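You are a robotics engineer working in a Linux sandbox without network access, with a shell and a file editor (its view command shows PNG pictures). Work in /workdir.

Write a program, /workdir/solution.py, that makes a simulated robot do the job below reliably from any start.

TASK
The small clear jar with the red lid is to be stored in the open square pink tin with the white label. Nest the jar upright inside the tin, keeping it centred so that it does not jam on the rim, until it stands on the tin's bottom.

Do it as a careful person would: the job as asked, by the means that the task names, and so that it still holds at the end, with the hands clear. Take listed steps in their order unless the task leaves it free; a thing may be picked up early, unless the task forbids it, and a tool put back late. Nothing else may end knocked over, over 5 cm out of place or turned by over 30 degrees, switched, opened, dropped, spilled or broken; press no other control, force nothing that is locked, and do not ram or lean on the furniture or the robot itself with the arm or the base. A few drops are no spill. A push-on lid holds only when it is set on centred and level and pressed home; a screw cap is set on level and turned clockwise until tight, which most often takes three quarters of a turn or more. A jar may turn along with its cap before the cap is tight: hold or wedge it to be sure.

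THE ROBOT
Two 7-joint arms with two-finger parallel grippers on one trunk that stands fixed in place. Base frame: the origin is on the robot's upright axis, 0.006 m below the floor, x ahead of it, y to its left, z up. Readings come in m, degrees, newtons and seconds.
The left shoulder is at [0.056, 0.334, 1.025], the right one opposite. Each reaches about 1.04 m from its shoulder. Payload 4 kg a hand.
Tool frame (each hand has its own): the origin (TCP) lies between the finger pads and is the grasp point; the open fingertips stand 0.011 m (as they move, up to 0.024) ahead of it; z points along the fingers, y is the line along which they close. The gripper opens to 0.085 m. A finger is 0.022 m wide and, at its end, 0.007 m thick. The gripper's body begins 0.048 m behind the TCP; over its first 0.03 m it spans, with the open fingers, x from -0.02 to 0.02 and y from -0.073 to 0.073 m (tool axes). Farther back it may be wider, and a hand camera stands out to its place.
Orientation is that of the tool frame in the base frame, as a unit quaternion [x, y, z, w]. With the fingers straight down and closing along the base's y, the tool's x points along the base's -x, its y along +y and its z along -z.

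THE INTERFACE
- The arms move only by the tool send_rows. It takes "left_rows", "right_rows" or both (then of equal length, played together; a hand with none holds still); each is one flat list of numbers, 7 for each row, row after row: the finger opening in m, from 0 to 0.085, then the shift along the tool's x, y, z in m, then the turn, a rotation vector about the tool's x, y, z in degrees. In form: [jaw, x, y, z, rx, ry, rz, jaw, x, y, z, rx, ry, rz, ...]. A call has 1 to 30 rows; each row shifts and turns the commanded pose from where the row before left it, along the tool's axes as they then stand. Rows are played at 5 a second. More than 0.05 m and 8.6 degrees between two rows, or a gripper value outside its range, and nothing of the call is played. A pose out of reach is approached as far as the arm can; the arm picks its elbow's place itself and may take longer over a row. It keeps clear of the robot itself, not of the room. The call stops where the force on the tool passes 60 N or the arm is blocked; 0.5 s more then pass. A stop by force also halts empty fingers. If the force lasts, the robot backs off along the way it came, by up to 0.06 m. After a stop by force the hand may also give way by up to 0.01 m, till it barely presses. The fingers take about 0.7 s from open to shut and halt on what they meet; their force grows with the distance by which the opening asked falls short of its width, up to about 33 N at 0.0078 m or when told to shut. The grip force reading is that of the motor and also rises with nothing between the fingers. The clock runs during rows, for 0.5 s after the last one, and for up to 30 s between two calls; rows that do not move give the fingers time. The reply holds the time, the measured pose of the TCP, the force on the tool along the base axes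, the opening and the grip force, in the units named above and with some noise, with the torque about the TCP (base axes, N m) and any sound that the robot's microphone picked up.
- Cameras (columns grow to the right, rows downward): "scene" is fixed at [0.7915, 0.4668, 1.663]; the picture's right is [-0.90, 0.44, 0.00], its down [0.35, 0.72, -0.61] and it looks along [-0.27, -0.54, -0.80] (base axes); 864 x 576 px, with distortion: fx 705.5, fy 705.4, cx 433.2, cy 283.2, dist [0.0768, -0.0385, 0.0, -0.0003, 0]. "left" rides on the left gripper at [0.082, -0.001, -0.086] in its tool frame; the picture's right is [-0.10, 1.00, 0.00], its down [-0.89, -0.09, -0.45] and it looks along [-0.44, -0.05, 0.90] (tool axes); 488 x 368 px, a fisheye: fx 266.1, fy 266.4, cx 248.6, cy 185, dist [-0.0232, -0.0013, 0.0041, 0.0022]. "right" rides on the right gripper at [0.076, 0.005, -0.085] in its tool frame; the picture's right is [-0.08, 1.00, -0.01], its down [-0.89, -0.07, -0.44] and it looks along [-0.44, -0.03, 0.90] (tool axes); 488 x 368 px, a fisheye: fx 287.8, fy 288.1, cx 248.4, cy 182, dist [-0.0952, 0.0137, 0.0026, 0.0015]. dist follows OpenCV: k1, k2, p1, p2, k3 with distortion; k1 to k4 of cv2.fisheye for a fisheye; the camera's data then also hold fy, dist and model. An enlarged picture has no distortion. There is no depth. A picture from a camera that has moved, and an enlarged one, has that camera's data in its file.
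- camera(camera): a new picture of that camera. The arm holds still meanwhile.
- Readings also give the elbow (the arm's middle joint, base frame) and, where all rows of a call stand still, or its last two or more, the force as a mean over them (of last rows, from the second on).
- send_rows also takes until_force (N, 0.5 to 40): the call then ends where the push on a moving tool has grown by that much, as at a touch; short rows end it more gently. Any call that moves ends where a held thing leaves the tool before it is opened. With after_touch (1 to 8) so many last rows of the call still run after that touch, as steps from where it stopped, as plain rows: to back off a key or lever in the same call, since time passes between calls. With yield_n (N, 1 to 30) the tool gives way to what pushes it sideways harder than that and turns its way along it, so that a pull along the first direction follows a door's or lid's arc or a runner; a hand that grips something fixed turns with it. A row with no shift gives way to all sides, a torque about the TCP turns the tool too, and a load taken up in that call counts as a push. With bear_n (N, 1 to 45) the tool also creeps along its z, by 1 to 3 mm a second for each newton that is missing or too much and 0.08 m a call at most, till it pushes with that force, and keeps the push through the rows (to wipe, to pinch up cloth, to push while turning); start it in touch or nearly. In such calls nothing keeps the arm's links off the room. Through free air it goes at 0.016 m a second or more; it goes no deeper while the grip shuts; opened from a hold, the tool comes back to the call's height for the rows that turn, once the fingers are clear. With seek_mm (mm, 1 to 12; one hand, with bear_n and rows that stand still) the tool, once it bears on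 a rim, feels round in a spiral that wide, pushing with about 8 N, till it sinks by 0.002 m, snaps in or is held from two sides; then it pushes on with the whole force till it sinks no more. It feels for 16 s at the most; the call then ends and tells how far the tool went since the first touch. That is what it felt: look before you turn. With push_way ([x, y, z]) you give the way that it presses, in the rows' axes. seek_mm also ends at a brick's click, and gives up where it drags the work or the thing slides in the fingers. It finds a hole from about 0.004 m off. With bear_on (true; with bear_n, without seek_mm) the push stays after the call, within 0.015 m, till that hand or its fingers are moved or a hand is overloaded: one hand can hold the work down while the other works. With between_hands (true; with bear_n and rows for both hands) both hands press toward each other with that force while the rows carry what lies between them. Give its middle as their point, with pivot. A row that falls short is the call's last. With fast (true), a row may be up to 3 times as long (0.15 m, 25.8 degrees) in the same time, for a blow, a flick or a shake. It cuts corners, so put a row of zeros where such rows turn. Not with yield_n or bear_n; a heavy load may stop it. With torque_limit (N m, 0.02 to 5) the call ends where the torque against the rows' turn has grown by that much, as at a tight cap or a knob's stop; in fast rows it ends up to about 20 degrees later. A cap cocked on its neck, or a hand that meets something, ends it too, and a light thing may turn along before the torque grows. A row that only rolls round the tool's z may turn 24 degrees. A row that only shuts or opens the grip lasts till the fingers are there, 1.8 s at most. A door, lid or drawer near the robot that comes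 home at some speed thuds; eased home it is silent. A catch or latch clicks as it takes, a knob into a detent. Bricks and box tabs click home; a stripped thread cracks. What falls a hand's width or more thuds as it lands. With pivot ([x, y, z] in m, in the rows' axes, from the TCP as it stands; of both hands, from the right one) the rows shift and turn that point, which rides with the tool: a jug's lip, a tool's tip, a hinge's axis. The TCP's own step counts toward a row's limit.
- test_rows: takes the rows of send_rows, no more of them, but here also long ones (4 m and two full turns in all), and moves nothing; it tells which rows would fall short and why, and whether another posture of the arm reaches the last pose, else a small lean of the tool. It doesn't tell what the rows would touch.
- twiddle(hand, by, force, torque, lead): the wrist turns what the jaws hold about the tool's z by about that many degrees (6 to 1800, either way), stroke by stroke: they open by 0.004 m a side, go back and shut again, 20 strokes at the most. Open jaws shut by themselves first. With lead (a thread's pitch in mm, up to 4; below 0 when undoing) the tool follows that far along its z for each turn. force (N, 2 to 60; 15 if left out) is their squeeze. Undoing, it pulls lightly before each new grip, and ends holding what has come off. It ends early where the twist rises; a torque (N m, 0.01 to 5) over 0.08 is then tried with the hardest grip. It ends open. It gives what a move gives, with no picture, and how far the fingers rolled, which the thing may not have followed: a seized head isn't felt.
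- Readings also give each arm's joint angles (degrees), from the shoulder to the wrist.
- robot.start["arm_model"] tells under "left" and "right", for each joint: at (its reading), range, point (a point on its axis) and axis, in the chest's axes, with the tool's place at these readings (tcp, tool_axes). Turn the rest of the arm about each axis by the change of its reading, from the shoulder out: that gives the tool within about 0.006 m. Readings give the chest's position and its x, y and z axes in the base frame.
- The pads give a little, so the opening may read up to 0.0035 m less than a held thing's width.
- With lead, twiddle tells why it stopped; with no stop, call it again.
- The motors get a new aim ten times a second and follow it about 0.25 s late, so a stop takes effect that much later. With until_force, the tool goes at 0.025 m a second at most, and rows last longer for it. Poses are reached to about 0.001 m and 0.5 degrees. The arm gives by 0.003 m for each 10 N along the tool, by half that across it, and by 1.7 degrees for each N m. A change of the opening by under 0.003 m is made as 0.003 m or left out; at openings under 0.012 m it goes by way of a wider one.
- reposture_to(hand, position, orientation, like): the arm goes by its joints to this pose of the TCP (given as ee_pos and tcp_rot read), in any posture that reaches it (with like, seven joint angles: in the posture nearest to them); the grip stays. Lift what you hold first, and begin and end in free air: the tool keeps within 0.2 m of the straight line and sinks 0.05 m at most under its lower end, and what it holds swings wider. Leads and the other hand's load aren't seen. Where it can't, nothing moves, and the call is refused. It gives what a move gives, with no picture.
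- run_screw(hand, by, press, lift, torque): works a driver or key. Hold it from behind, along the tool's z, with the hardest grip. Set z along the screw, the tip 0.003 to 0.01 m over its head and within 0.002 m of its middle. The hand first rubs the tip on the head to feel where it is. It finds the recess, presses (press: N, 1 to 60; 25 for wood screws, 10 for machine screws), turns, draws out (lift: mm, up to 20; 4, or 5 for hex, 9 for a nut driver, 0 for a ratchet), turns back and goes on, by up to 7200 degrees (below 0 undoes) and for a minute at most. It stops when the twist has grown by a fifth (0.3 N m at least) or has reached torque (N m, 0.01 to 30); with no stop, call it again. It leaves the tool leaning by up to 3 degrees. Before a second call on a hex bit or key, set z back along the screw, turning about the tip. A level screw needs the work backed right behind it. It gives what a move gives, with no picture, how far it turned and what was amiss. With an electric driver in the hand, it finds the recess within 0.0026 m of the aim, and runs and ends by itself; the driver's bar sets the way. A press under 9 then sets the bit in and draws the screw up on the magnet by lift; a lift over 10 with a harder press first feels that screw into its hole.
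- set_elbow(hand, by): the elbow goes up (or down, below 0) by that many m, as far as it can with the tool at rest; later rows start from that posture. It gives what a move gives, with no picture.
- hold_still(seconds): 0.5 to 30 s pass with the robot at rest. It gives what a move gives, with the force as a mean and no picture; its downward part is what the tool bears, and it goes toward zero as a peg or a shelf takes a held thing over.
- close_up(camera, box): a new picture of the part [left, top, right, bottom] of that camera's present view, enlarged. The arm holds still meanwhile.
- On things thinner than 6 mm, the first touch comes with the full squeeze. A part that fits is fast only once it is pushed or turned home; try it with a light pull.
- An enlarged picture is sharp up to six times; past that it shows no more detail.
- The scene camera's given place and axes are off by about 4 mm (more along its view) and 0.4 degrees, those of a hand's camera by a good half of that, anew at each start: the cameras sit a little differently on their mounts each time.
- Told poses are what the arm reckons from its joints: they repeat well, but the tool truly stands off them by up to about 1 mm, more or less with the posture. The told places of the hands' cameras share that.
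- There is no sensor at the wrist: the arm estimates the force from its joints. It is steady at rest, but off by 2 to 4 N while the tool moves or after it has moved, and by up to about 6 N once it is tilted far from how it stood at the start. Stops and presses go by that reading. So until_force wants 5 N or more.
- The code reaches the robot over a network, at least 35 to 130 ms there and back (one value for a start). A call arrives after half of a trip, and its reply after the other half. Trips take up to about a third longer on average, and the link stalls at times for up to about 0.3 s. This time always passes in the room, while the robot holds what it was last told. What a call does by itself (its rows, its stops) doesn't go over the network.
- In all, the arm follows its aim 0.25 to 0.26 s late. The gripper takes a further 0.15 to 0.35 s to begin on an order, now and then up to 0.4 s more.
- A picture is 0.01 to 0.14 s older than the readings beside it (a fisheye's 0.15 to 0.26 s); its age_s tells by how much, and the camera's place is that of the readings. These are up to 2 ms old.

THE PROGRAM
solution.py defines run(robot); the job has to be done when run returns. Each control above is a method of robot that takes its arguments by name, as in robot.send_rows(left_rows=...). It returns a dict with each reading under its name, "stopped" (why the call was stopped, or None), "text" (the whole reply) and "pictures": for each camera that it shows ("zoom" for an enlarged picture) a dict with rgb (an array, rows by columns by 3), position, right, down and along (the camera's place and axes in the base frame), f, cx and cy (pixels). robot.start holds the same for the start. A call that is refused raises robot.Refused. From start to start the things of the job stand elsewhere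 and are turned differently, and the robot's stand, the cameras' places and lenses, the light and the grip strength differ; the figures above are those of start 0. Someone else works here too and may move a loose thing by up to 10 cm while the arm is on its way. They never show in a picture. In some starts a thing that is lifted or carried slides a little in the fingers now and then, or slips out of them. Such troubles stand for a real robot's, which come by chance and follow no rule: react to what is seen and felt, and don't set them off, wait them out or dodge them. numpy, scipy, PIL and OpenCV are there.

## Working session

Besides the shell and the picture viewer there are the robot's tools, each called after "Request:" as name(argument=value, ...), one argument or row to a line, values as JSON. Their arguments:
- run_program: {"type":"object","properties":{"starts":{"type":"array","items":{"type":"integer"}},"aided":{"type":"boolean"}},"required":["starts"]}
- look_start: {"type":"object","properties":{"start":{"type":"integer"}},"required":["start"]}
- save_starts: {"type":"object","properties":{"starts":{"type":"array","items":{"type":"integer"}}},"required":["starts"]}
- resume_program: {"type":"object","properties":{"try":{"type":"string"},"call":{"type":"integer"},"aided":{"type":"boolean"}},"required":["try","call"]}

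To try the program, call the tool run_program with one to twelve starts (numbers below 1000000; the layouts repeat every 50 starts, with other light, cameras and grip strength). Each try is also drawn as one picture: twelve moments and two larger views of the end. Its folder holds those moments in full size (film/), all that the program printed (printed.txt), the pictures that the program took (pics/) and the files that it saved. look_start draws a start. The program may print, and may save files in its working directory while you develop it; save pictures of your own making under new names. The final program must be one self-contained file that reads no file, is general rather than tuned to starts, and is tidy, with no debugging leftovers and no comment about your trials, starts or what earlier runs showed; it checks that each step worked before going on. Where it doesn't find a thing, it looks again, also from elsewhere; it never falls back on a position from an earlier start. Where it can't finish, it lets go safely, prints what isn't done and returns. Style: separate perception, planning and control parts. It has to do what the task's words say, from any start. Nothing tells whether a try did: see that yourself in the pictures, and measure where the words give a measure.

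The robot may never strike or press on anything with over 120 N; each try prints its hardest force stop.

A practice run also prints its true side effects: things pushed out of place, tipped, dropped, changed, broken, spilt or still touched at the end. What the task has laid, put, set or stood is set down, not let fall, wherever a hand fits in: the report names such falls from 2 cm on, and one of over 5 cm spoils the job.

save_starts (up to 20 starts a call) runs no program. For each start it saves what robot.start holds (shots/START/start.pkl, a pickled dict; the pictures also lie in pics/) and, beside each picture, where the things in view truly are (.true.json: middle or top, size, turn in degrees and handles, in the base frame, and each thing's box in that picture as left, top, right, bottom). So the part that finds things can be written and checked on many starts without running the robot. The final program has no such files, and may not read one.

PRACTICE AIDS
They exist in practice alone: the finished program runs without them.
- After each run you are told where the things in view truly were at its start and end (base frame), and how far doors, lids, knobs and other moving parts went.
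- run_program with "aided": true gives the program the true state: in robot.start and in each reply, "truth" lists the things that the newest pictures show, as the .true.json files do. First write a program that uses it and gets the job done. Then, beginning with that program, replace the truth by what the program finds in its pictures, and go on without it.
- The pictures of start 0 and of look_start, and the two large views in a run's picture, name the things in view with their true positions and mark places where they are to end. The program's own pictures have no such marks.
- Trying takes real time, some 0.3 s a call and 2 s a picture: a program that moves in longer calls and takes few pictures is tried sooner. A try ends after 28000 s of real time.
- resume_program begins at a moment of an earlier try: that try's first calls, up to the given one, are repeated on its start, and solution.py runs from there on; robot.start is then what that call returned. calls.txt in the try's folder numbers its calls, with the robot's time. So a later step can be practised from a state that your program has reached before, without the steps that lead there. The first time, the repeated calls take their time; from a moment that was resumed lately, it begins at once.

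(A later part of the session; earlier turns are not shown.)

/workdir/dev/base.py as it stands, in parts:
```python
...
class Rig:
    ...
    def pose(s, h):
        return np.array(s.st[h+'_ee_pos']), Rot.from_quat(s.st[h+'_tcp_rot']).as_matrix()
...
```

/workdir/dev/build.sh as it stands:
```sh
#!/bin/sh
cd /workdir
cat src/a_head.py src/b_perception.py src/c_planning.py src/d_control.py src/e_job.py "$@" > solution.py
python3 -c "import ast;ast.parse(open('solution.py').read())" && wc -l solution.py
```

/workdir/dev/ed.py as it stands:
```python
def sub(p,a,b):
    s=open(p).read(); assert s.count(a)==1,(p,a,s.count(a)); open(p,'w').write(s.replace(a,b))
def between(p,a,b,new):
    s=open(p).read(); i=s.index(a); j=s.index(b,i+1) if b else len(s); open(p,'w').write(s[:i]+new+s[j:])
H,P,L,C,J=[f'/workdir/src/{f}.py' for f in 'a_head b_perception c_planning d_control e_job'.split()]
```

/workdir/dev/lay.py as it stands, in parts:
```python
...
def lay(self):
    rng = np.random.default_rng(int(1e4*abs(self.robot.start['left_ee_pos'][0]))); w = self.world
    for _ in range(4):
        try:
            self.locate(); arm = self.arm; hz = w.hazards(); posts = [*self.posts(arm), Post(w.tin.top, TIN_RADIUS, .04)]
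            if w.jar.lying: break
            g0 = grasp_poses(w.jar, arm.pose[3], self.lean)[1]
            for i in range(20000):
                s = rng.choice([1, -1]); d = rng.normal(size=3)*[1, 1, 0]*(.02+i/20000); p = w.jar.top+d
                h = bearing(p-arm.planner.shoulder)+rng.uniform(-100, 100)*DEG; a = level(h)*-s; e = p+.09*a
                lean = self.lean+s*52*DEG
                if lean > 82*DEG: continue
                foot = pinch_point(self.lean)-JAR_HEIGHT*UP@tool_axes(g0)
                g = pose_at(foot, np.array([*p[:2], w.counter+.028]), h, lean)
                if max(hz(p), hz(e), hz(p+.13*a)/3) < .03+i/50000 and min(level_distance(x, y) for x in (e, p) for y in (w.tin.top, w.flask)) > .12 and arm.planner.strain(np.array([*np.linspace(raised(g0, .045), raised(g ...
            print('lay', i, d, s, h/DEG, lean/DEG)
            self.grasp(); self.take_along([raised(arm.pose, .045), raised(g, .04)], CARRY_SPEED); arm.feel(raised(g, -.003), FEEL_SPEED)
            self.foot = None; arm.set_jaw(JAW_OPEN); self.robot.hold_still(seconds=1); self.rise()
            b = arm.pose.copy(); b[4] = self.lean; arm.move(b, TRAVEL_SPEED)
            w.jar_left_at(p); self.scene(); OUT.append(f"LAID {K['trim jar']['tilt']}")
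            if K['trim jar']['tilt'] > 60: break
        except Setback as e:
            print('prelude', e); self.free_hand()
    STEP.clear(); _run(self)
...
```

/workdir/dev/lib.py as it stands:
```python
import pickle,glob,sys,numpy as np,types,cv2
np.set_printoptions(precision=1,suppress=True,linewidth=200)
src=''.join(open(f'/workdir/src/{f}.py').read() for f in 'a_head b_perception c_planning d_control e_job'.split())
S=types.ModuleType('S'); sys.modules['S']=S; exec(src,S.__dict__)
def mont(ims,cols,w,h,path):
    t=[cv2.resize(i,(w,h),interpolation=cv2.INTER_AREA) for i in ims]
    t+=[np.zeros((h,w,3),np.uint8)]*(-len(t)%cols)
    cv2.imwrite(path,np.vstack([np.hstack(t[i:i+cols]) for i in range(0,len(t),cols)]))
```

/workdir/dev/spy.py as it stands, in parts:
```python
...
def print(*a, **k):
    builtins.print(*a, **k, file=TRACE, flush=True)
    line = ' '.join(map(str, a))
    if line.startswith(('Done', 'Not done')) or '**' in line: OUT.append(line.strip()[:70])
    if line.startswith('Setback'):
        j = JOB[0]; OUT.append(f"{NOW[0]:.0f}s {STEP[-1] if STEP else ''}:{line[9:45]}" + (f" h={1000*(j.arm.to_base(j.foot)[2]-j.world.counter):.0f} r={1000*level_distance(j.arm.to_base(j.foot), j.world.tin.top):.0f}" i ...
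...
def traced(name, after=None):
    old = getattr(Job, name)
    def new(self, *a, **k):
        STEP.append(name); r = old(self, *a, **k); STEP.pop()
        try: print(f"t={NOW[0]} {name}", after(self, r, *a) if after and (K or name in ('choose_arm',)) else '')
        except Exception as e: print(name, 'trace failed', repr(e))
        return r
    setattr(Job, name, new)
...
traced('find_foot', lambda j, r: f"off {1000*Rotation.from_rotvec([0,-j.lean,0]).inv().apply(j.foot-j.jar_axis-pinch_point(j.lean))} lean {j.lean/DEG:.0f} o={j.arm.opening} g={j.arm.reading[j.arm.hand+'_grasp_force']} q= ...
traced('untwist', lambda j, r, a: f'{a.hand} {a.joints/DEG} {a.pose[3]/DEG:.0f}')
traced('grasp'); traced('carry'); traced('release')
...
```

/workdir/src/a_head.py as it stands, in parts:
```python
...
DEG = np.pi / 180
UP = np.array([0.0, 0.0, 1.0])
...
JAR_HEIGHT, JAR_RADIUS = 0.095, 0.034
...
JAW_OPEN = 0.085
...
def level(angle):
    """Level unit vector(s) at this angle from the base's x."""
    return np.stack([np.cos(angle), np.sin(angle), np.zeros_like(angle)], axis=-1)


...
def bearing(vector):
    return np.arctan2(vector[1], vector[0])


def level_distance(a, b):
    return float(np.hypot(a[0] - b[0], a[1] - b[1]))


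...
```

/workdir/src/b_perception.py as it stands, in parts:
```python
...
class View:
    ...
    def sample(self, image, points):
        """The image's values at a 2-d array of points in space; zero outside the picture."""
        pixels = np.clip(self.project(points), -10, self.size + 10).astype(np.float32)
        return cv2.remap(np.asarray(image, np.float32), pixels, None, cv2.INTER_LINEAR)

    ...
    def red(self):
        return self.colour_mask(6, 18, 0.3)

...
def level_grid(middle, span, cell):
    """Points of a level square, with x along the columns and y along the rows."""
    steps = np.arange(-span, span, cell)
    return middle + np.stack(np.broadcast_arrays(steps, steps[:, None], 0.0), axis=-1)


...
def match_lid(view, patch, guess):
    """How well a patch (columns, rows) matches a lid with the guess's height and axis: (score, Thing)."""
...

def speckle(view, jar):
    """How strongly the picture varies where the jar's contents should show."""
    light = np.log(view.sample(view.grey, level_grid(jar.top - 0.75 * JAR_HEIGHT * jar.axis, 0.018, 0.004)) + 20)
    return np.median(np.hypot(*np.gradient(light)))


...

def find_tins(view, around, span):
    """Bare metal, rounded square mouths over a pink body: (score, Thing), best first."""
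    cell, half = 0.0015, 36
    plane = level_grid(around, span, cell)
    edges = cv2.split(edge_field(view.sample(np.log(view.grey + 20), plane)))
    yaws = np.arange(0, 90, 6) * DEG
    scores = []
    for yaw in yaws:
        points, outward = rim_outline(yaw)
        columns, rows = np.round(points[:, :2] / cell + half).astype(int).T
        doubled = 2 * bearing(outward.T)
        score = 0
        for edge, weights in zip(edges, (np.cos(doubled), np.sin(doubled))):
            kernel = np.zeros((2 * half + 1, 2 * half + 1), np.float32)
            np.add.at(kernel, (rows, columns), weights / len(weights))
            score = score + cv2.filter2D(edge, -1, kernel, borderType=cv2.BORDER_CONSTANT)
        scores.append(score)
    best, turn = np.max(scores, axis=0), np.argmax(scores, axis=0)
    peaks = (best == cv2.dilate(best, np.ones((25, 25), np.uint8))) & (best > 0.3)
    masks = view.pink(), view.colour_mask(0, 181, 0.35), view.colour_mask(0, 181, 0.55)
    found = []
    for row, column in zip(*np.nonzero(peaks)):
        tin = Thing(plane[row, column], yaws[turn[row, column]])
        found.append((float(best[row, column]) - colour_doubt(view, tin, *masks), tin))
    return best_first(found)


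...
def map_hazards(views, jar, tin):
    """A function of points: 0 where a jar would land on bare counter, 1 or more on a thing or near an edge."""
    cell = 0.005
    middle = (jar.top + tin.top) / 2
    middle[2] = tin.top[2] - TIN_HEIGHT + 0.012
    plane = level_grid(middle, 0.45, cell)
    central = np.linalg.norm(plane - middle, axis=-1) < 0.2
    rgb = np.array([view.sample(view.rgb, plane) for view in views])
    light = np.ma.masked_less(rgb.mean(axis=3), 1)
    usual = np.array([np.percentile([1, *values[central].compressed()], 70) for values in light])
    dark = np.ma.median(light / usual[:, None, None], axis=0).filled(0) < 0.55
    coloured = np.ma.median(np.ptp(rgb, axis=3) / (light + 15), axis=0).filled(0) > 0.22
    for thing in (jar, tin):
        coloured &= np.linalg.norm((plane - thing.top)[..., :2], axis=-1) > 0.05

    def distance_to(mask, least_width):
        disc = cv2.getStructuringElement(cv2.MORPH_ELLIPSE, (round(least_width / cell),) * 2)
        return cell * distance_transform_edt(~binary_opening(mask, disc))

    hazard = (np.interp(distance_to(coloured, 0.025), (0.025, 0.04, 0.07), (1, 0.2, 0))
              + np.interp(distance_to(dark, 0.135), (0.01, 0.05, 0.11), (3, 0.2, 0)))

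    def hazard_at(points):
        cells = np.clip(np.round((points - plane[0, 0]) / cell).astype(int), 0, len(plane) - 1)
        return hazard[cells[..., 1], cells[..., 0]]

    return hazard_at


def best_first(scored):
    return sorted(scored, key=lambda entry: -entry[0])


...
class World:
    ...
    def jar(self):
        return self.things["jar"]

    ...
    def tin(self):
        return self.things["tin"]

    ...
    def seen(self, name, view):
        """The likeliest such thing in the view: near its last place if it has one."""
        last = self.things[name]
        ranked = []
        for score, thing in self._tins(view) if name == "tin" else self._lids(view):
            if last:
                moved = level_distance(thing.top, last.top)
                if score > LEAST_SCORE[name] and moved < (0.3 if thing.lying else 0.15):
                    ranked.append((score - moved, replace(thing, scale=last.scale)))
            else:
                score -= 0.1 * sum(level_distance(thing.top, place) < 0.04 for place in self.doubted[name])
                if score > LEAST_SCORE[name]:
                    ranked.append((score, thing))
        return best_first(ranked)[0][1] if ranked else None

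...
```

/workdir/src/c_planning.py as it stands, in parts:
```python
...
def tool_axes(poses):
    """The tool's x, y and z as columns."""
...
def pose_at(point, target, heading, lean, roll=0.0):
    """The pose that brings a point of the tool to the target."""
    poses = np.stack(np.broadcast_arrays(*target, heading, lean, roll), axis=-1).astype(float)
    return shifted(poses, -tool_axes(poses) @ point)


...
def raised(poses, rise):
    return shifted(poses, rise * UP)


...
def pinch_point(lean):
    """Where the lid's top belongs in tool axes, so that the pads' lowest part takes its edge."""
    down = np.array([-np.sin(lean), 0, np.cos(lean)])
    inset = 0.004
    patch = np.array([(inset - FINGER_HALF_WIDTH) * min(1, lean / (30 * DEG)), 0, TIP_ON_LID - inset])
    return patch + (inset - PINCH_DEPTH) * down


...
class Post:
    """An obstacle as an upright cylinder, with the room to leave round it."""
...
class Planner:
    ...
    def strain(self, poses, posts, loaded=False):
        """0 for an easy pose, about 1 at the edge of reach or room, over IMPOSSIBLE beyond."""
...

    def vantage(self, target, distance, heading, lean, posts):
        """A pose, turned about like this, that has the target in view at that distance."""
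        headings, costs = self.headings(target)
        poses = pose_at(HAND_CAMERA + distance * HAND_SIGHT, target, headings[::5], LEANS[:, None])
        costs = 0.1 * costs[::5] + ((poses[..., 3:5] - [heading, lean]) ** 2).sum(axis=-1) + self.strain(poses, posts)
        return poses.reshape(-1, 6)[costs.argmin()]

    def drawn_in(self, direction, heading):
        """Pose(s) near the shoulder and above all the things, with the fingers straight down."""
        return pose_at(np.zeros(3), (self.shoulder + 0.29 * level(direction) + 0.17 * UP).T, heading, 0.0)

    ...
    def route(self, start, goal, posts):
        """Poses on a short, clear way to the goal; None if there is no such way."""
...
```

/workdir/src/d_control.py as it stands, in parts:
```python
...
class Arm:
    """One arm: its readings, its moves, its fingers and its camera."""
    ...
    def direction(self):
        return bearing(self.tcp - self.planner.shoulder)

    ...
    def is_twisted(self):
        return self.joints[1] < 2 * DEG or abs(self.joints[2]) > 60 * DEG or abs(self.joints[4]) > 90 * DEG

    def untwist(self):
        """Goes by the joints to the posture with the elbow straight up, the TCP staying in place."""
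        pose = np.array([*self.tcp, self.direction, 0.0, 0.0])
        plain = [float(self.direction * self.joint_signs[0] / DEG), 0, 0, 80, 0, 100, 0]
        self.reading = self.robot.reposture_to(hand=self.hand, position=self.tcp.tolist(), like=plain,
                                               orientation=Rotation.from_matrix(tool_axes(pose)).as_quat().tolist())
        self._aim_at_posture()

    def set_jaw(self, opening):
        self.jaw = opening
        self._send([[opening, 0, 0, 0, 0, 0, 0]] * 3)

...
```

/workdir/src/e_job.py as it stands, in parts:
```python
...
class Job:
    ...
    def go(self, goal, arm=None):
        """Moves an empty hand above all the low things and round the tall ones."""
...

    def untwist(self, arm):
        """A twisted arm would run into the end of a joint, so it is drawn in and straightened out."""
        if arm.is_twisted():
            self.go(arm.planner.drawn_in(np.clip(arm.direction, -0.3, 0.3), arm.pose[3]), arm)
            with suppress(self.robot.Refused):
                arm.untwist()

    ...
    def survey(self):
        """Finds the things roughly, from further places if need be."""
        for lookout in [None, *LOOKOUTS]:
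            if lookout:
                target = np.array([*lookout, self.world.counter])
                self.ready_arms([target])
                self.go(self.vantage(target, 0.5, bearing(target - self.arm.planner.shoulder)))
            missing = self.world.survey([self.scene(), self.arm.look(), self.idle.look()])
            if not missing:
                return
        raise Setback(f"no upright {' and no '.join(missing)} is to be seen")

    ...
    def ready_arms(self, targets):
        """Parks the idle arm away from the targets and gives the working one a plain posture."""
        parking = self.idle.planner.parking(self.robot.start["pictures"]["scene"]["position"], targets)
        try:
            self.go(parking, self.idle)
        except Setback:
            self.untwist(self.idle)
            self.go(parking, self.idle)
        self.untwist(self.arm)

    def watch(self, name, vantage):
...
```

```bash
cd /workdir/dev && python3 - <<'E'
from lib import *
np.set_printoptions(precision=3)
L=pickle.load(open('../runs/029_start259/log.pkl','rb'))
st=dict(pickle.load(open('../shots/9/start.pkl','rb'))); st.update(L[-1][3])
R=types.SimpleNamespace(start=st)
a=S.Arm(R,'left'); b=S.Arm(R,'right')
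print(a.pose, a.pose[3]/S.DEG, a.direction/S.DEG)
posts=[S.Post(np.array([.922,.24,.8+.26]),.039,.05),S.Post(b.tcp+.4*S.UP,.07,.04),S.Post(.91*S.UP,np.inf,.015)]
for h in (a.pose[3],):
    g=a.planner.drawn_in(np.clip(a.direction,-.3,.3),h)
    print(a.planner.strain(np.linspace(a.pose,g,12),posts), a.planner.route(a.pose,g,posts))
print(b.is_twisted(), b.pose)
posts[1]=S.Post(a.tcp+.4*S.UP,.07,.04)
g=b.planner.drawn_in(np.clip(b.direction,-.3,.3),b.pose[3]); print(b.planner.strain(np.linspace(b.pose,g,12),posts))
E
```

```text
[ 0.221 -0.405  1.06  -1.861  0.84   0.004] -106.63902323218956 -77.4835033734938
[0. 0. 0. 0. 0. 0. 0. 0. 0. 0. 0. 0.] [[ 0.258 -0.187  1.105 -1.861  0.56   0.003]
 [ 0.296  0.031  1.15  -1.861  0.28   0.001]
 [ 0.334  0.249  1.195 -1.861  0.     0.   ]]
True [ 0.137 -0.617  1.194 -1.307  0.002  0.001]
[  0.417   0.888 101.421 101.964 102.498 103.034 103.576 104.047 104.171 104.133 104.093 104.058]
```

```bash
cd /workdir && python3 - <<'E'
import sys; sys.path.insert(0,'dev')
from ed import *
between(P,'def speckle(','def find_tins(','''def body_doubt(view, jar):
    """A lying jar's contents show as speckles, which unlike an edge vary in every direction."""
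    if not jar.lying:
        return 0.0
    light = np.log(view.sample(view.grey, level_grid(jar.top - 0.62 * JAR_HEIGHT * jar.axis, 0.024, 0.004)) + 20)
    slopes = level(np.arange(0, 180, 10) * DEG)[:, :2] @ np.reshape(np.gradient(light), (2, -1))
    return np.interp(np.median(np.abs(slopes), axis=1).min(), (0.015, 0.05), (0.3, 0.03))


def find_lids(view, guesses):
    """Red patches shaped like the lid, at the height and with the axis of a guess: (score, Thing), best first."""
    mask = cv2.morphologyEx(view.red(), cv2.MORPH_OPEN, np.ones((3, 3), np.uint8))
    _, labels, stats, _ = cv2.connectedComponentsWithStats(mask)
    found = []
    for label in 1 + np.flatnonzero(stats[1:, cv2.CC_STAT_AREA] >= 80):
        patch = np.argwhere(labels.T == label)
        fits = [match_lid(view, patch, guess) for guess in guesses]
        found += best_first([(score - body_doubt(view, lid), lid) for score, lid in fits if score > 0.55])[:1]
    return best_first(found)


''')
sub(P,'''              + np.interp(distance_to(dark, 0.135), (0.01, 0.05, 0.11), (3, 0.2, 0)))
''','''              + np.interp(distance_to(dark, 0.135), (0.01, 0.05, 0.11), (3, 0.2, 0))
              + np.interp(np.linalg.norm((plane - tin.top)[..., :2], axis=-1) - known, (0, 0.04), (0, 1)))
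''')
sub(P,'''    hazard = (np.interp(distance_to(coloured''','''    known = max(level_distance(jar.top - JAR_HEIGHT / 2 * jar.axis, tin.top), 0.2)  # the counter reaches this far
    hazard = (np.interp(distance_to(coloured''')
sub(P,'level_distance(thing.top, place) < 0.04','level_distance(thing.top, place) < 0.08')
between(J,'    def untwist(self, arm):','    def vantage(','''    def draw_in(self, arm):
        """Takes a hand back to its shoulder and straightens the arm, which if twisted runs into a joint's end."""
        self.go(arm.planner.drawn_in(np.clip(arm.direction, -0.3, 0.3), arm.pose[3]), arm)
        with suppress(self.robot.Refused):
            arm.untwist()

''')
sub(J,'''            self.untwist(self.idle)
            self.go(parking, self.idle)
        self.untwist(self.arm)
''','''            for arm in (self.arm, self.idle):
                with suppress(Setback):
                    self.draw_in(arm)
            self.go(parking, self.idle)
        if self.arm.is_twisted():
            self.draw_in(self.arm)
''')
sub(J,"no upright {","no {")
sub('dev/spy.py',"traced('untwist'","traced('draw_in'")
between('dev/lay.py','            for i in range(20000):',"            print('lay'",'''            best = None
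            for i in range(3000):
                s = rng.choice([1, -1]); d = (rng.normal(size=3)*.06+rng.uniform(0, .7)*(w.tin.top-w.jar.top))*[1, 1, 0]; p = w.jar.top+d
                h = bearing(p-arm.planner.shoulder)+rng.uniform(-100, 100)*DEG; a = level(h)*-s; e = p+.09*a
                lean = min(self.lean+s*52*DEG, 82*DEG)
                if abs(lean-self.lean) < 44*DEG: continue
                foot = pinch_point(self.lean)-JAR_HEIGHT*UP@tool_axes(g0)
                g = pose_at(foot, np.array([*p[:2], w.counter+.028]), h, lean)
                c = max(hz(p), hz(e), hz(p+.13*a)/3, .12)+10*(min(level_distance(x, y) for x in (e, p) for y in (w.tin.top, w.flask)) < .11)
                if best and c >= best[0]: continue
                c += 10*(arm.planner.strain(np.array([*np.linspace(raised(g0, .045), raised(g, .04), 10), g]), posts, True).max() > 1.5)
                if not best or c < best[0]: best = c, d, s, h, lean, g, p
            i, d, s, h, lean, g, p = best; d = 100*d
''')
sub('dev/lay.py',"arm.set_jaw(JAW_OPEN); self.robot.hold_still","arm.set_jaw(JAW_OPEN); self.robot.hold_still")
E
sh dev/build.sh dev/spy.py dev/lay.py
```

```text
1450 solution.py
```

Request:
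run_program(
  starts=[255,258,250,275,257,259,251,260,263,266,267,269],
  aided=true,
)

```text
start 255: the program ran to its end; ended at 172 s after 172 calls; force stops 0; side effects: none; picture: runs/030_start255/film.png
truly, at the start (base frame, m): trim jar middle [0.4, 0.223, 0.849], turned 122.0 degrees; tea tin middle [0.438, -0.202, 0.858], turned 95.0 degrees; flask cup middle [0.506, 0.147, 1.034], turned -14.0 degrees; vacuum flask middle [0.506, 0.147, 0.928], turned -14.0 degrees; lid middle [0.552, -0.19, 0.811], turned -55.0 degrees; sponge middle [0.351, 0.061, 0.818]; teaspoon middle [0.368, -0.348, 0.809], turned -26.0 degrees; kettle lid middle [0.679, -0.417, 1.016], turned to -0.0 degrees (shut 0.0, open 82.0); enamel mug middle [0.702, -0.196, 0.842], turned 141.0 degrees; enamel mug middle [0.778, -0.037, 0.842], turned 8.0 degrees
truly, at the end (base frame, m): trim jar middle [0.439, 0.266, 0.849], turned 122.0 degrees; tea tin middle [0.438, -0.202, 0.858], turned 95.0 degrees; flask cup middle [0.506, 0.147, 1.034], turned -14.0 degrees; vacuum flask middle [0.506, 0.147, 0.928], turned -14.0 degrees
truly, parts that move: kettle lid turns from 0 (shut) to 82 (open) degrees: -0 at the start, -0 to -0 on the way, -0 at the end; kettle switch turns from 0 (shut) to 14 (open) degrees: 0 at the start, 0 to 0 on the way, 0 at the end; lunch box lid turns from 0 (shut) to 105 (open) degrees: -0 at the start, -0 to -0 on the way, -0 at the end
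** t=37.8 trim jar moved [39. 43.  0.] since t=34.1 | 99s draw_in:the hand was held up on its way. | 112s draw_in:the hand was held up on its way. | 124s draw_in:the hand was held up on its way. | 135s draw_in:the hand was held up on its way. | 147s draw_in:the hand was held up on its way. | 159s draw_in:the hand was held up on its way. | 170s draw_in:the hand was held up on its way. | Not done: the jar does not stand in the tin, as the hand was held up o

start 258: the program ran to its end; ended at 210 s after 171 calls; force stops 0; side effects: none; picture: runs/030_start258/film.png
truly, at the start (base frame, m): trim jar middle [0.539, 0.108, 0.847], turned -69.0 degrees; tea tin middle [0.695, -0.112, 0.856], turned 138.0 degrees; flask cup middle [0.739, 0.064, 1.032], turned -42.0 degrees; sponge middle [0.646, -0.018, 0.816]
truly, at the end (base frame, m): trim jar middle [0.694, -0.114, 0.851], turned -177.0 degrees; tea tin middle [0.694, -0.114, 0.856], turned 138.0 degrees; flask cup middle [0.739, 0.064, 1.032], turned -42.0 degrees; sponge middle [0.646, -0.018, 0.816]; vacuum flask middle [0.739, 0.064, 0.926], turned -42.0 degrees; lid middle [0.815, -0.292, 0.809], turned 24.0 degrees; enamel mug middle [0.974, -0.026, 0.84], turned 86.0 degrees; teaspoon middle [0.65, -0.477, 0.807], turned 16.0 degrees; enamel mug middle [1.021, -0.164, 0.84], turned 174.0 degrees
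truly, parts that move: lunch box lid turns from 0 (shut) to 105 (open) degrees: -0 at the start, -0 to -0 on the way, -0 at the end
LAID 90 | STOOD 0 | Done: the jar stands upright on the tin's bottom.

start 250: the program ran to its end; ended at 218 s after 166 calls; force stops 0; side effects: none; picture: runs/030_start250/film.png
truly, at the start (base frame, m): trim jar middle [0.713, 0.137, 0.854], turned 152.0 degrees; tea tin middle [0.798, -0.077, 0.863], turned -159.0 degrees; sponge middle [0.728, 0.029, 0.822]
truly, at the end (base frame, m): trim jar middle [0.796, -0.076, 0.858], turned 103.0 degrees; tea tin middle [0.796, -0.076, 0.863], turned -158.0 degrees; sponge middle [0.731, 0.025, 0.822]; teaspoon middle [0.712, -0.271, 0.813], turned 52.0 degrees; flask cup middle [0.945, 0.16, 1.038], turned -33.0 degrees; vacuum flask middle [0.945, 0.16, 0.933], turned -33.0 degrees; lid middle [0.89, -0.226, 0.815], turned 56.0 degrees; enamel mug middle [1.082, -0.161, 0.846], turned 156.0 degrees; enamel mug middle [1.104, 0.163, 0.846], turned -23.0 degrees
truly, parts that move: lunch box lid turns from 0 (shut) to 105 (open) degrees: -0 at the start, -0 to -0 on the way, -0 at the end; kettle switch turns from 0 (shut) to 14 (open) degrees: 0 at the start, 0 to 0 on the way, 0 at the end; kettle lid turns from 0 (shut) to 82 (open) degrees: -0 at the start, -0 to -0 on the way, -0 at the end
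** t=50.5 sponge moved [ 3. -4.  0.] since t=48.6 | LAID 90 | STOOD 0 | Done: the jar stands upright on the tin's bottom.

start 275: the program ran to its end; ended at 194 s after 157 calls; force stops 0; side effects: none; picture: runs/030_start275/film.png
truly, at the start (base frame, m): trim jar middle [0.487, 0.089, 0.847], turned 130.0 degrees; tea tin middle [0.549, -0.094, 0.856], turned 123.0 degrees; flask cup middle [0.652, 0.01, 1.032], turned -23.0 degrees; sponge middle [0.433, -0.141, 0.816]; vacuum flask middle [0.652, 0.01, 0.926], turned -23.0 degrees
truly, at the end (base frame, m): trim jar middle [0.549, -0.094, 0.851], turned -158.0 degrees; tea tin middle [0.549, -0.094, 0.856], turned 121.0 degrees; flask cup middle [0.652, 0.01, 1.032], turned -23.0 degrees; vacuum flask middle [0.652, 0.01, 0.926], turned -23.0 degrees; sponge middle [0.433, -0.141, 0.816]; enamel mug middle [0.808, -0.015, 0.84], turned 3.0 degrees; lid middle [0.69, -0.351, 0.809], turned 14.0 degrees; enamel mug middle [0.831, -0.152, 0.84], turned 110.0 degrees; enamel mug middle [0.835, -0.303, 0.84], turned 109.0 degrees; teaspoon middle [0.586, -0.475, 0.807], turned 26.0 degrees
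LAID 90 | STOOD 0 | Done: the jar stands upright on the tin's bottom.

start 257: the program ran to its end; ended at 442 s after 392 calls; force stops 0; side effects: jar tipped; jar on the floor; picture: runs/030_start257/film.png
truly, at the start (base frame, m): trim jar middle [0.769, 0.286, 0.849], turned 171.0 degrees; tea tin middle [0.824, 0.062, 0.858], turned 170.0 degrees
truly, at the end (base frame, m): trim jar middle [0.325, 0.249, 0.036], turned -144.0 degrees; tea tin middle [0.824, 0.062, 0.858], turned 170.0 degrees
truly, parts that move: kettle lid turns from 0 (shut) to 82 (open) degrees: -0 at the start, -0 to -0 on the way, -0 at the end
LAID 90 | 188s measure:the jar is not where it seemed to be | 204s measure:the jar is not where it seemed to be | 263s measure:the jar is not where it seemed to be | 307s survey:no jar is to be seen. | 353s survey:no jar is to be seen. | 397s survey:no jar is to be seen. | 441s survey:no jar is to be seen. | Not done: the jar does not stand in the tin, as no jar is to be seen.

start 259: the program ran to its end; ended at 392 s after 301 calls; force stops 0; side effects: jar tipped; jar on the floor; picture: runs/030_start259/film.png
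truly, at the start (base frame, m): trim jar middle [0.679, 0.316, 0.843], turned -173.0 degrees; tea tin middle [0.715, -0.132, 0.852], turned 144.0 degrees
truly, at the end (base frame, m): tea tin middle [0.697, -0.206, 0.852], turned 142.0 degrees; flask cup middle [0.925, 0.239, 1.028], turned 37.0 degrees; vacuum flask middle [0.925, 0.239, 0.922], turned 37.0 degrees; sponge middle [0.711, 0.149, 0.812]; lid middle [0.931, -0.119, 0.805], turned -30.0 degrees; enamel mug middle [1.13, 0.026, 0.836], turned 170.0 degrees; enamel mug middle [1.137, 0.192, 0.836], turned 50.0 degrees; enamel mug middle [1.078, 0.304, 0.836], turned 14.0 degrees; teaspoon middle [0.817, -0.237, 0.803], turned 54.0 degrees
truly, parts that move: lunch box lid turns from 0 (shut) to 105 (open) degrees: -0 at the start, -0 to -0 on the way, -0 at the end; kettle lid turns from 0 (shut) to 82 (open) degrees: -0 at the start, -0 to -0 on the way, -0 at the end; kettle switch turns from 0 (shut) to 14 (open) degrees: 0 at the start, 0 to 0 on the way, 0 at the end
** t=22.3 tea tin moved [ -7. -29.   0.] since t=20.1 | ** t=23.4 tea tin moved [-11. -45.   0.] since t=22.3 | LAID 90 | 87s measure:the jar is not where it seemed to be | 132s measure:the jar is not where it seemed to be | 195s measure:the jar is not where it seemed to be | 237s measure:the hand was held up on its way. | 268s measure:the jar is not where it seemed to be | 318s measure:the jar is not where it seemed to be | 390s measure:the jar is not where it seemed to be | Not done: the jar does not stand in the tin, as the jar is not where i

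start 251: the program ran to its end; ended at 342 s after 253 calls; force stops 0; side effects: none; picture: runs/030_start251/film.png
truly, at the start (base frame, m): trim jar middle [0.813, -0.038, 0.838], turned 128.0 degrees; tea tin middle [0.656, -0.146, 0.847], turned -29.0 degrees
truly, at the end (base frame, m): trim jar middle [0.658, -0.146, 0.842], turned 17.0 degrees; tea tin middle [0.658, -0.146, 0.847], turned -28.0 degrees; teaspoon middle [0.756, -0.235, 0.798], turned 19.0 degrees; sponge middle [0.692, 0.11, 0.807]; lid middle [0.918, -0.148, 0.799], turned 64.0 degrees; flask cup middle [0.862, 0.192, 1.022], turned -52.0 degrees; vacuum flask middle [0.862, 0.192, 0.917], turned -52.0 degrees
truly, parts that move: kettle lid turns from 0 (shut) to 82 (open) degrees: -0 at the start, -0 to -0 on the way, -0 at the end; kettle switch turns from 0 (shut) to 14 (open) degrees: 0 at the start, 0 to 0 on the way, 0 at the end
** t=30.1 trim jar moved [-55. -11.   0.] since t=27.4 | ** t=31.2 trim jar moved [-26.  -5.   0.] since t=30.1 | LAID 90 | 106s stand_up:the jar is not in the fingers. h=92 r=185 | 165s stand_up:the jar is not in the fingers. h=80 r=163 | STOOD 0 | Done: the jar stands upright on the tin's bottom.

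start 260: the program ran to its end; ended at 248 s after 204 calls; force stops 0; side effects: none; picture: runs/030_start260/film.png
truly, at the start (base frame, m): trim jar middle [0.567, 0.147, 0.838], turned -176.0 degrees; tea tin middle [0.795, -0.142, 0.847], turned 142.0 degrees; flask cup middle [0.618, 0.28, 1.023], turned 22.0 degrees; vacuum flask middle [0.618, 0.28, 0.917], turned 22.0 degrees; sponge middle [0.669, 0.034, 0.807]
truly, at the end (base frame, m): trim jar middle [0.793, -0.144, 0.842], turned -138.0 degrees; tea tin middle [0.793, -0.144, 0.847], turned 142.0 degrees; teaspoon middle [0.859, -0.278, 0.798], turned 103.0 degrees; lid middle [0.885, -0.033, 0.8], turned 9.0 degrees; sponge middle [0.669, 0.034, 0.807]; tap spout middle [0.475, 0.852, 1.121], turned to 0.0 degrees (shut 0.0, open 60.0); flask cup middle [0.618, 0.28, 1.023], turned 22.0 degrees; kettle middle [1.169, -0.15, 0.905], turned -30.0 degrees; kettle base middle [1.142, -0.134, 0.802], turned -30.0 degrees; kettle switch middle [1.142, -0.246, 0.829], turned to 0.0 degrees (shut 0.0, open 14.0); vacuum flask middle [0.618, 0.28, 0.917], turned 22.0 degrees
truly, parts that move: tap spout turns from 0 (shut) to 60 (open) degrees: 0 at the start, 0 to 0 on the way, 0 at the end; kettle lid turns from 0 (shut) to 82 (open) degrees: -0 at the start, -0 to -0 on the way, -0 at the end; kettle switch turns from 0 (shut) to 14 (open) degrees: 0 at the start, 0 to 0 on the way, 0 at the end; lunch box lid turns from 0 (shut) to 105 (open) degrees: -0 at the start, -0 to -0 on the way, -0 at the end
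LAID 90 | STOOD 0 | Done: the jar stands upright on the tin's bottom.

start 263: the program ran to its end; ended at 285 s after 216 calls; force stops 0; side effects: jar tipped; picture: runs/030_start263/film.png
truly, at the start (base frame, m): trim jar middle [0.837, 0.178, 0.854], turned 168.0 degrees; tea tin middle [0.721, -0.06, 0.863], turned -129.0 degrees
truly, at the end (base frame, m): trim jar middle [1.046, 0.073, 0.84], turned -159.0 degrees; tea tin middle [0.721, -0.06, 0.863], turned -129.0 degrees; flask cup middle [0.964, 0.15, 1.038], turned -65.0 degrees; vacuum flask middle [0.964, 0.15, 0.933], turned -65.0 degrees; sponge middle [0.741, 0.071, 0.822]; enamel mug middle [1.122, 0.159, 0.846], turned 5.0 degrees; enamel mug middle [1.176, -0.041, 0.846], turned 38.0 degrees; lid middle [0.918, -0.245, 0.815], turned 50.0 degrees
** t=38.4 trim jar moved [-50.  -2.   0.] since t=35.8 | ** t=39.5 trim jar moved [-26.  -1.   0.] since t=38.4 | LAID 90 | 88s draw_in:the hand was held up on its way. | ** t=134.1 sponge moved [ 4. -5. 10.] since t=132.0 | ** t=136.4 sponge moved [ -6.   2. -11.] since t=134.1 | 136s stand_up:the jar is not in the fingers. h=85 r=132 | 176s measure:the hand has no clear way. | 195s measure:the hand has no clear way. | 214s measure:the hand has no clear way. | 234s measure:the hand has no clear way. | 253s measure:the hand has no clear way. | 283s measure:the jar is not where it seemed to be | Not done: the jar does not stand in the tin, as the jar is not where i

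start 266: the program ran to its end; ended at 233 s after 208 calls; force stops 0; side effects: jar tipped; picture: runs/030_start266/film.png
truly, at the start (base frame, m): trim jar middle [0.853, 0.045, 0.856], turned -154.0 degrees; tea tin middle [0.767, -0.346, 0.865], turned -168.0 degrees
truly, at the end (base frame, m): trim jar middle [0.782, -0.172, 0.843], turned -56.0 degrees; tea tin middle [0.767, -0.346, 0.865], turned -168.0 degrees; teaspoon middle [0.805, -0.478, 0.816], turned 45.0 degrees; sponge middle [0.746, -0.072, 0.825]; flask cup middle [0.987, -0.038, 1.041], turned 41.0 degrees; lid middle [0.965, -0.384, 0.818], turned 50.0 degrees
truly, parts that move: lunch box lid turns from 0 (shut) to 105 (open) degrees: -0 at the start, -0 to -0 on the way, -0 at the end
LAID 90 | 132s measure:the jar is not where it seemed to be | 157s measure:the jar is not where it seemed to be | 182s measure:the hand was held up on its way. | 195s measure:the hand was held up on its way. | 208s measure:the hand was held up on its way. | 220s measure:the hand was held up on its way. | 232s measure:the hand was held up on its way. | Not done: the jar does not stand in the tin, as the hand was held up o

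start 267: the program ran to its end; ended at 285 s after 237 calls; force stops 0; side effects: none; picture: runs/030_start267/film.png
truly, at the start (base frame, m): trim jar middle [0.725, 0.254, 0.84], turned 151.0 degrees; tea tin middle [0.833, -0.033, 0.849], turned -179.0 degrees
truly, at the end (base frame, m): trim jar middle [0.828, -0.035, 0.844], turned -25.0 degrees; tea tin middle [0.828, -0.035, 0.849], turned -178.0 degrees; sponge middle [0.796, 0.153, 0.809]; flask cup middle [0.971, 0.242, 1.024], turned -53.0 degrees; vacuum flask middle [0.971, 0.242, 0.919], turned -53.0 degrees; lid middle [0.972, -0.127, 0.801], turned -25.0 degrees; teaspoon middle [0.879, -0.198, 0.799], turned -17.0 degrees; enamel mug middle [1.156, 0.194, 0.832], turned 41.0 degrees; enamel mug middle [1.093, 0.31, 0.832], turned -24.0 degrees
truly, parts that move: lunch box lid turns from 0 (shut) to 105 (open) degrees: -0 at the start, -0 to -0 on the way, -0 at the end; kettle lid turns from 0 (shut) to 82 (open) degrees: -0 at the start, -0 to -0 on the way, -0 at the end
STOOD 0 | Done: the jar stands upright on the tin's bottom.

start 269: the program ran to its end; ended at 199 s after 149 calls; force stops 0; side effects: none; picture: runs/030_start269/film.png
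truly, at the start (base frame, m): trim jar middle [0.684, 0.16, 0.841], turned -85.0 degrees; tea tin middle [0.802, -0.133, 0.85], turned 145.0 degrees
truly, at the end (base frame, m): trim jar middle [0.802, -0.131, 0.845], turned -25.0 degrees; tea tin middle [0.802, -0.131, 0.85], turned 146.0 degrees; sponge middle [0.733, 0.044, 0.81]; lid middle [0.9, -0.276, 0.803], turned -36.0 degrees; flask cup middle [0.873, 0.12, 1.026], turned -26.0 degrees; vacuum flask middle [0.873, 0.12, 0.92], turned -26.0 degrees; teaspoon middle [0.748, -0.399, 0.801], turned -31.0 degrees; enamel mug middle [1.137, -0.193, 0.834], turned 67.0 degrees; enamel mug middle [1.15, -0.062, 0.834], turned 34.0 degrees
truly, parts that move: lunch box lid turns from 0 (shut) to 105 (open) degrees: -0 at the start, -0 to -0 on the way, -0 at the end; kettle switch turns from 0 (shut) to 14 (open) degrees: 0 at the start, 0 to 0 on the way, 0 at the end; kettle lid turns from 0 (shut) to 82 (open) degrees: -0 at the start, -0 to -0 on the way, -0 at the end
LAID 90 | STOOD 0 | Done: the jar stands upright on the tin's bottom.
```

```bash
cd /workdir && for s in 255 266; do echo "=== $s"; cut -c1-260 runs/030_start$s/trace.txt | grep -v "fit tin\|measure tin" | head -60; done
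```

```text
=== 255
t=2.7 survey jar err [-10.8 -32.   28. ] s=1.0000 tilt 0 tin err [ 4.  13.5 -2. ] s=1.0000 yaw 1.0 flask [49.8 15.2] [0.506, 0.147, 1.034]
t=12.9 choose_arm right cost 0.3 park 55
t=30.4 fit jar err [ 0.9 -2.3 -1. ] s=1.0000 tilt 0
t=34.1 fit jar err [ 0.4 -1.2 -0.1] s=1.0000 tilt 0
t=34.1 measure jar err [ 0.6 -1.4  0.6] s=0.9956 tilt 0 cam 0.75 [0.1 3.2 4. ]
t=34.1 locate lying=False yaw 0 centre err [ 0.6 -1.4  1.1] q=[ 49.1  41.7 -32.   73.6  45.8  59.9 -68.3]
lay 0.12 [ 15.  -26.7  -0. ] 1 -10.993640186601077 76.0
   ** t=37.8 trim jar moved [39. 43.  0.] since t=34.1
t=38.9 fit FAILED
prelude the lid is not where it belongs at the fingers
t=44.7 survey jar err [ 1.3 15.3  1. ] s=0.9956 tilt 0 tin err [ 2.8 10.8 -0.2] s=0.9985 yaw 1.0 flask [50.6 15.2] [0.506, 0.147, 1.034]
   t=52.0 F=[-0.1, -0.1, 0.5] o=0.0853 right hand out of reach, approached as far as the arm can: row 25 (row 25: joint 6, 7 at its end (1 is at the shoulder)
      re-aim, tracking error [-33.3 145.2 -29.8] q=[  87.3  -39.2  -34.1  101.9  -21.7  117.5 -175.2]
      re-aim, tracking error [-0.7 -0.5  0.4] q=[-20.   -2.4  -1.4  81.5  -0.1 101.1   1.5]
t=57.7 draw_in left [-20.   -2.4  -1.4  81.5  -0.1 101.1   1.5] 17
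   t=60.6 F=[0.6, 0.0, 0.9] o=0.0853 right hand out of reach, approached as far as the arm can: row 11 (row 11: joint 6, 7 at its end (1 is at the shoulder)
      re-aim, tracking error [-321.2  -76.8  -26.7] q=[ 146.4  -38.3  -35.1   97.4  -22.4  117.5 -175.3]
   t=62.5 F=[0.2, -0.8, -0.5] o=0.0853 right hand out of reach, approached as far as the arm can: row 1 (row 1: joint 6, 7 at its end (1 is at the shoulder)
      re-aim, tracking error [ 53.8 109.7 -27.8] q=[ 145.8  -38.5  -35.2   97.5  -22.6  117.4 -175.6]
prelude the hand was held up on its way
t=67.2 survey jar err [-0.9  1.2  1. ] s=0.9956 tilt 0 tin err [ 2.3 10.3 -0.2] s=0.9985 yaw 1.0 flask [49.8 12.8] [0.506, 0.147, 1.034]
   t=68.5 F=[-0.1, 0.6, -0.2] o=0.0853 right hand out of reach, approached as far as the arm can: row 1 (row 1: joint 6, 7 at its end (1 is at the shoulder)
      re-aim, tracking error [ 53.2 109.2 -28.6] q=[ 145.5  -38.7  -34.9   97.8  -22.9  117.3 -175.8]
      re-aim, tracking error [ 0.3 -0.   0.2] q=[-20.2  -2.5  -1.4  81.6  -0.4 100.7   1.6]
t=71.5 draw_in left [-20.2  -2.5  -1.4  81.6  -0.4 100.7   1.6] 17
   t=72.5 F=[0.1, -0.7, 0.4] o=0.0853 right hand out of reach, approached as far as the arm can: row 1 (row 1: joint 6, 7 at its end (1 is at the shoulder)
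      re-aim, tracking error [-314.3  -78.   -28.1] q=[ 148.2  -39.   -34.4   97.8  -22.7  117.5 -175.4]
   t=74.4 F=[1.4, -0.3, -1.1] o=0.0853 right hand out of reach, approached as far as the arm can: row 1 (row 1: joint 6, 7 at its end (1 is at the shoulder)
      re-aim, tracking error [ 60.6 108.5 -28.6] q=[ 147.8  -39.   -34.6   97.9  -22.8  117.4 -175.6]
prelude the hand was held up on its way
t=79.0 survey jar err [-0.5  1.3  1. ] s=0.9956 tilt 0 tin err [ 3.3 11.3 -0.2] s=0.9985 yaw 1.0 flask [49.8 13.6] [0.506, 0.147, 1.034]
   t=80.4 F=[1.5, 0.0, -0.3] o=0.0853 right hand out of reach, approached as far as the arm can: row 1 (row 1: joint 6, 7 at its end (1 is at the shoulder)
      re-aim, tracking error [ 59.7 108.7 -29.5] q=[ 147.5  -39.2  -34.    98.3  -23.   117.2 -175.8]
      re-aim, tracking error [0.3 0.1 0.2] q=[-20.1  -2.2  -1.6  81.3  -0.1 101.1   1.3]
t=83.4 draw_in left [-20.1  -2.2  -1.6  81.3  -0.1 101.1   1.3] 17
   t=84.3 F=[0.4, -0.9, 0.5] o=0.0853 right hand out of reach, approached as far as the arm can: row 1 (row 1: joint 6, 7 at its end (1 is at the shoulder)
      re-aim, tracking error [-305.4  -78.8  -29.8] q=[ 150.7  -39.8  -33.4   98.4  -22.9  117.4 -175.2]
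   t=86.1 F=[0.6, -0.1, 0.3] o=0.0853 right hand out of reach, approached as far as the arm can: row 1 (row 1: joint 6, 7 at its end (1 is at the shoulder)
      re-aim, tracking error [ 69.7 107.4 -29.4] q=[ 150.1  -39.9  -33.5   98.3  -23.   117.5 -175.5]
prelude the hand was held up on its way
t=90.8 survey jar err [-0.5  1.3  1. ] s=0.9956 tilt 0 tin err [ 2.8 10.8 -0.2] s=0.9985 yaw 1.0 flask [49.8 13.6] [0.506, 0.147, 1.034]
   t=92.1 F=[0.8, -1.0, 1.4] o=0.0853 right hand out of reach, approached as far as the arm can: row 1 (row 1: joint 6, 7 at its end (1 is at the shoulder)
      re-aim, tracking error [ 68.7 107.7 -30.4] q=[ 149.8  -39.9  -33.5   98.5  -23.   117.4 -175.6]
      re-aim, tracking error [0.3 0.1 0.2] q=[-20.2  -2.5  -1.4  81.6  -0.4 100.7   1.6]
t=95.2 draw_in left [-20.2  -2.5  -1.4  81.6  -0.4 100.7   1.6] 17
   t=96.0 F=[0.9, -1.1, 1.0] o=0.0853 right hand out of reach, approached as far as the arm can: row 1 (row 1: joint 6, 7 at its end (1 is at the shoulder)
      re-aim, tracking error [-305.4  -79.7  -30.2] q=[ 150.2  -40.5  -32.9   98.7  -23.2  117.5 -175.4]
   t=97.9 F=[0.2, -0.2, 0.3] o=0.0853 right hand out of reach, approached as far as the arm can: row 1 (row 1: joint 6, 7 at its end (1 is at the shoulder)
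      re-aim, tracking error [ 69.9 107.4 -31.3] q=[ 149.8  -40.5  -32.9   98.9  -23.3  117.3 -175.4]
Setback: the hand was held up on its way.
t=102.6 survey jar err [-0.5  1.1  1. ] s=0.9956 tilt 0 tin err [ 2.3 10.3 -0.2] s=0.9985 yaw 1.0 flask [49.8 13.6] [0.506, 0.147, 1.034]
   t=104.0 F=[-0.3, -0.1, 0.9] o=0.0853 right hand out of reach, approached as far as the arm can: row 1 (row 1: joint 6, 7 at its end (1 is at the shoulder)
      re-aim, tracking error [ 68.8 106.7 -32.4] q=[ 149.2  -40.7  -33.    99.   -23.4  117.3 -175.9]
      re-aim, tracking error [-0.5 -0.   0.2] q=[-19.9  -2.5  -1.8  81.6   0.3 100.9   1. ]
t=107.1 draw_in left [-19.9  -2.5  -1.8  81.6   0.3 100.9   1. ] 17
   t=108.8 F=[0.3, -1.2, 0.6] o=0.0853 right hand out of reach, approached as far as the arm can: row 5 (row 5: joint 1, 6, 7 at its end (1 is at the shoulder)
      re-aim, tracking error [-230.9  -85.7  -27.9] q=[ 173.4  -40.9  -34.    97.5  -24.5  117.6 -175.3]
   t=110.7 F=[1.5, -0.8, 0.5] o=0.0853 right hand out of reach, approached as far as the arm can: row 1 (row 1: joint 6, 7 at its end (1 is at the shoulder)
      re-aim, tracking error [143.3 100.4 -29. ] q=[ 172.8  -41.   -34.    97.7  -24.5  117.4 -175.6]
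Setback: the hand was held up on its way.
=== 266
t=2.8 survey jar err [-0.4 -6.6 -9. ] s=1.0000 tilt 0 tin err [ -1.  -16.5  -9. ] s=1.0000 yaw 0.0 flask [98.6 -4. ] None
t=12.9 choose_arm right cost 0.5 park 55
t=29.4 fit jar err [-0.7  0.1 -1.2] s=1.0000 tilt 0
t=33.0 fit jar err [-1.1 -0.1 -0.7] s=1.0000 tilt 0
t=33.0 measure jar err [-1.1 -0.1 -0.1] s=0.9965 tilt 0 cam 0.80 [ 0.7  2.9 -1.4]
t=33.0 locate lying=False yaw 0 centre err [-1.1 -0.1  0.4] q=[ 20.7  58.4 -14.3  42.9  18.   38.   -8.2]
lay 10.12 [ -7.8 -24.    0. ] -1 33.9804790322559 -10.000000000000002
t=37.9 fit jar err [-0.9  0.  -0.1] s=0.9965 tilt 0
t=41.1 fit jar err [-0.7  0.1 -0.3] s=0.9965 tilt 0
t=44.3 take_hold o=0.0571 pose [25.6 42.   0. ] q=[ 20.9  61.1 -12.5  48.   18.6  30.1 -10. ]
t=44.3 grasp 
   t=47.0 F=[0.0, -0.9, -2.3] o=0.0571 right hand out of reach, approached as far as the arm can: row 9 (row 9: joint 4 at its end (1 is at the shoulder)
      re-aim, tracking error [  8.3 135.2   5.5] q=[ 20.   73.6 -17.4   2.4  14.   78.6   7.4]
prelude the hand was held up with the jar
   t=51.1 F=[-0.7, -2.4, 0.6] o=0.0571 stopped in row 12 (right hand): force
   t=52.6 F=[-0.1, -2.2, 0.7] o=0.0571 stopped in row 5 (right hand): force
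      felt at depth 103.5 true 108 off [211.6 251.8] jar-hand [12.7  0.1] tin-est [0.1 0. ] tilt 15 0 relyaw 0 tinyaw -168.0 head 28.3 lean 26.2
      before release tilt 15 z 53 pose [28.3 26.2 -0.1] q=[ 18.8  69.7 -12.1  18.    8.9  67.1   6.2]
   t=57.0 F=[1.3, -1.5, 0.3] o=0.0632 right hand out of reach, approached as far as the arm can: row 5 (row 5: joint 4 at its end (1 is at the shoulder)
      re-aim, tracking error [ -1.2   0.2 -12.8] q=[ 20.3  73.  -11.7   1.4   8.4  79.7   7.6]
t=59.7 release 
   t=60.6 F=[1.1, -1.6, -0.1] o=0.0853 right hand out of reach, approached as far as the arm can: row 2 (row 2: joint 4 at its end (1 is at the shoulder)
      re-aim, tracking error [ -1.   -1.4 -44.4] q=[ 20.   71.8 -11.8   2.4   8.3  79.6   7.6]
t=65.2 survey jar err [15.6  5.6 -0.1] s=0.9965 tilt 0 tin err [ 0.9 -6.5 -1.3] s=1.0022 yaw 0.0 flask [99.4 -4. ] [0.987, -0.038, 1.041]
t=67.1 choose_arm right cost 0.2 park 55
t=79.0 fit jar err [-0.3 -0.1  0.4] s=0.9965 tilt 0
t=82.4 fit jar err [-0.2 -0.1  0.4] s=0.9965 tilt 0
t=82.4 measure jar err [-0.2 -0.1  0.2] s=0.9977 tilt 0 cam 0.80 [ 0.7  2.9 -1.4]
t=82.4 locate lying=False yaw 0 centre err [-0.2 -0.1  0.7] q=[ 17.2  53.5 -12.   45.2  12.1  52.1  -4.7]
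lay 0.12 [  3.6 -10.7   0. ] 1 36.31240338366459 82.0
t=87.4 fit jar err [ 0.  -0.3  0.2] s=0.9977 tilt 0
t=90.6 fit jar err [-0.3 -0.2  0.1] s=0.9977 tilt 0
t=93.3 take_hold o=0.0568 pose [21.8 30.   0. ] q=[ 17.   55.8 -11.1  51.4  12.6  43.6  -5.7]
t=93.3 grasp 
t=110.8 survey jar err [-38.8 -24.8 -44.6] s=0.9977 tilt 90 tin err [ 0.8 -6.5 -0.5] s=0.9982 yaw 0.0 flask [97.8 -4. ] [0.987, -0.038, 1.041]
      re-aim, tracking error [-0.8 -0.6 -0.3] q=[  4.   -2.9  -5.5  82.   -0.4 100.9   1.8]
t=121.5 draw_in right [  4.   -2.9  -5.5  82.   -0.4 100.9   1.8] 11
t=121.5 choose_arm right cost 0.1 park 55
Setback: the jar is not where it seemed to be.
t=136.3 survey jar err [334.4  41.   45.8] s=1.0000 tilt 90 tin err [ 0.9 -6.6 -0.3] s=0.9990 yaw 0.0 flask [98.6 -3.2] [0.987, -0.038, 1.041]
t=138.0 choose_arm right cost 116.0 park 55
t=148.6 fit FAILED
t=151.5 fit FAILED
t=154.5 fit FAILED
t=157.4 fit FAILED
Setback: the jar is not where it seemed to be.
t=167.7 draw_in right [  90.4   24.   121.6   83.5  158.6 -108.3 -137.3] 16
t=172.4 survey jar err [-37.3 -26.5 -46.5] s=1.0000 tilt 90 tin err [ 0.6 -7.1 -1. ] s=1.0039 yaw 0.0 flask [99.4 -4. ] [0.987, -0.038, 1.041]
t=176.6 draw_in right [ 110.2   16.3  121.4   83.7  165.5 -104.2 -124. ] 47
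t=176.6 choose_arm right cost 0.1 park 55
   t=180.7 F=[-0.2, -0.1, -0.2] o=0.0853 right hand out of reach, approached as far as the arm can: row 12 (row 12: joint 7 at its end (1 is at the shoulder)
      re-aim, tracking error [-26.6   7.    5.1] q=[  33.8   61.2  121.    53.9   97.2 -107.8 -175.1]
Setback: the hand was held up on its way.
t=185.2 survey jar err [-38.1 -22.8 -46.5] s=1.0000 tilt 90 tin err [ 1.6 -6.1 -1. ] s=1.0039 yaw 0.0 flask [98.6 -3.2] [0.987, -0.038, 1.041]
t=189.9 draw_in right [  67.1   35.4  128.2   83.   149.4 -117.3 -153.9] -26
t=189.9 choose_arm right cost 0.1 park 55
   t=193.5 F=[-0.7, 0.1, 1.2] o=0.0853 right hand out of reach, approached as far as the arm can: row 11 (row 11: joint 6, 7 at its end (1 is at the shoulder)
      re-aim, tracking error [-40.8   0.7   5.9] q=[  33.1   68.2  137.2   60.3   86.5 -117.1 -175.3]
Setback: the hand was held up on its way.
t=198.2 survey jar err [-38.7 -22.6 -46.5] s=1.0000 tilt 90 tin err [ 1.1 -6.6 -1. ] s=1.0039 yaw 0.0 flask [98.6 -3.2] [0.987, -0.038, 1.041]
```

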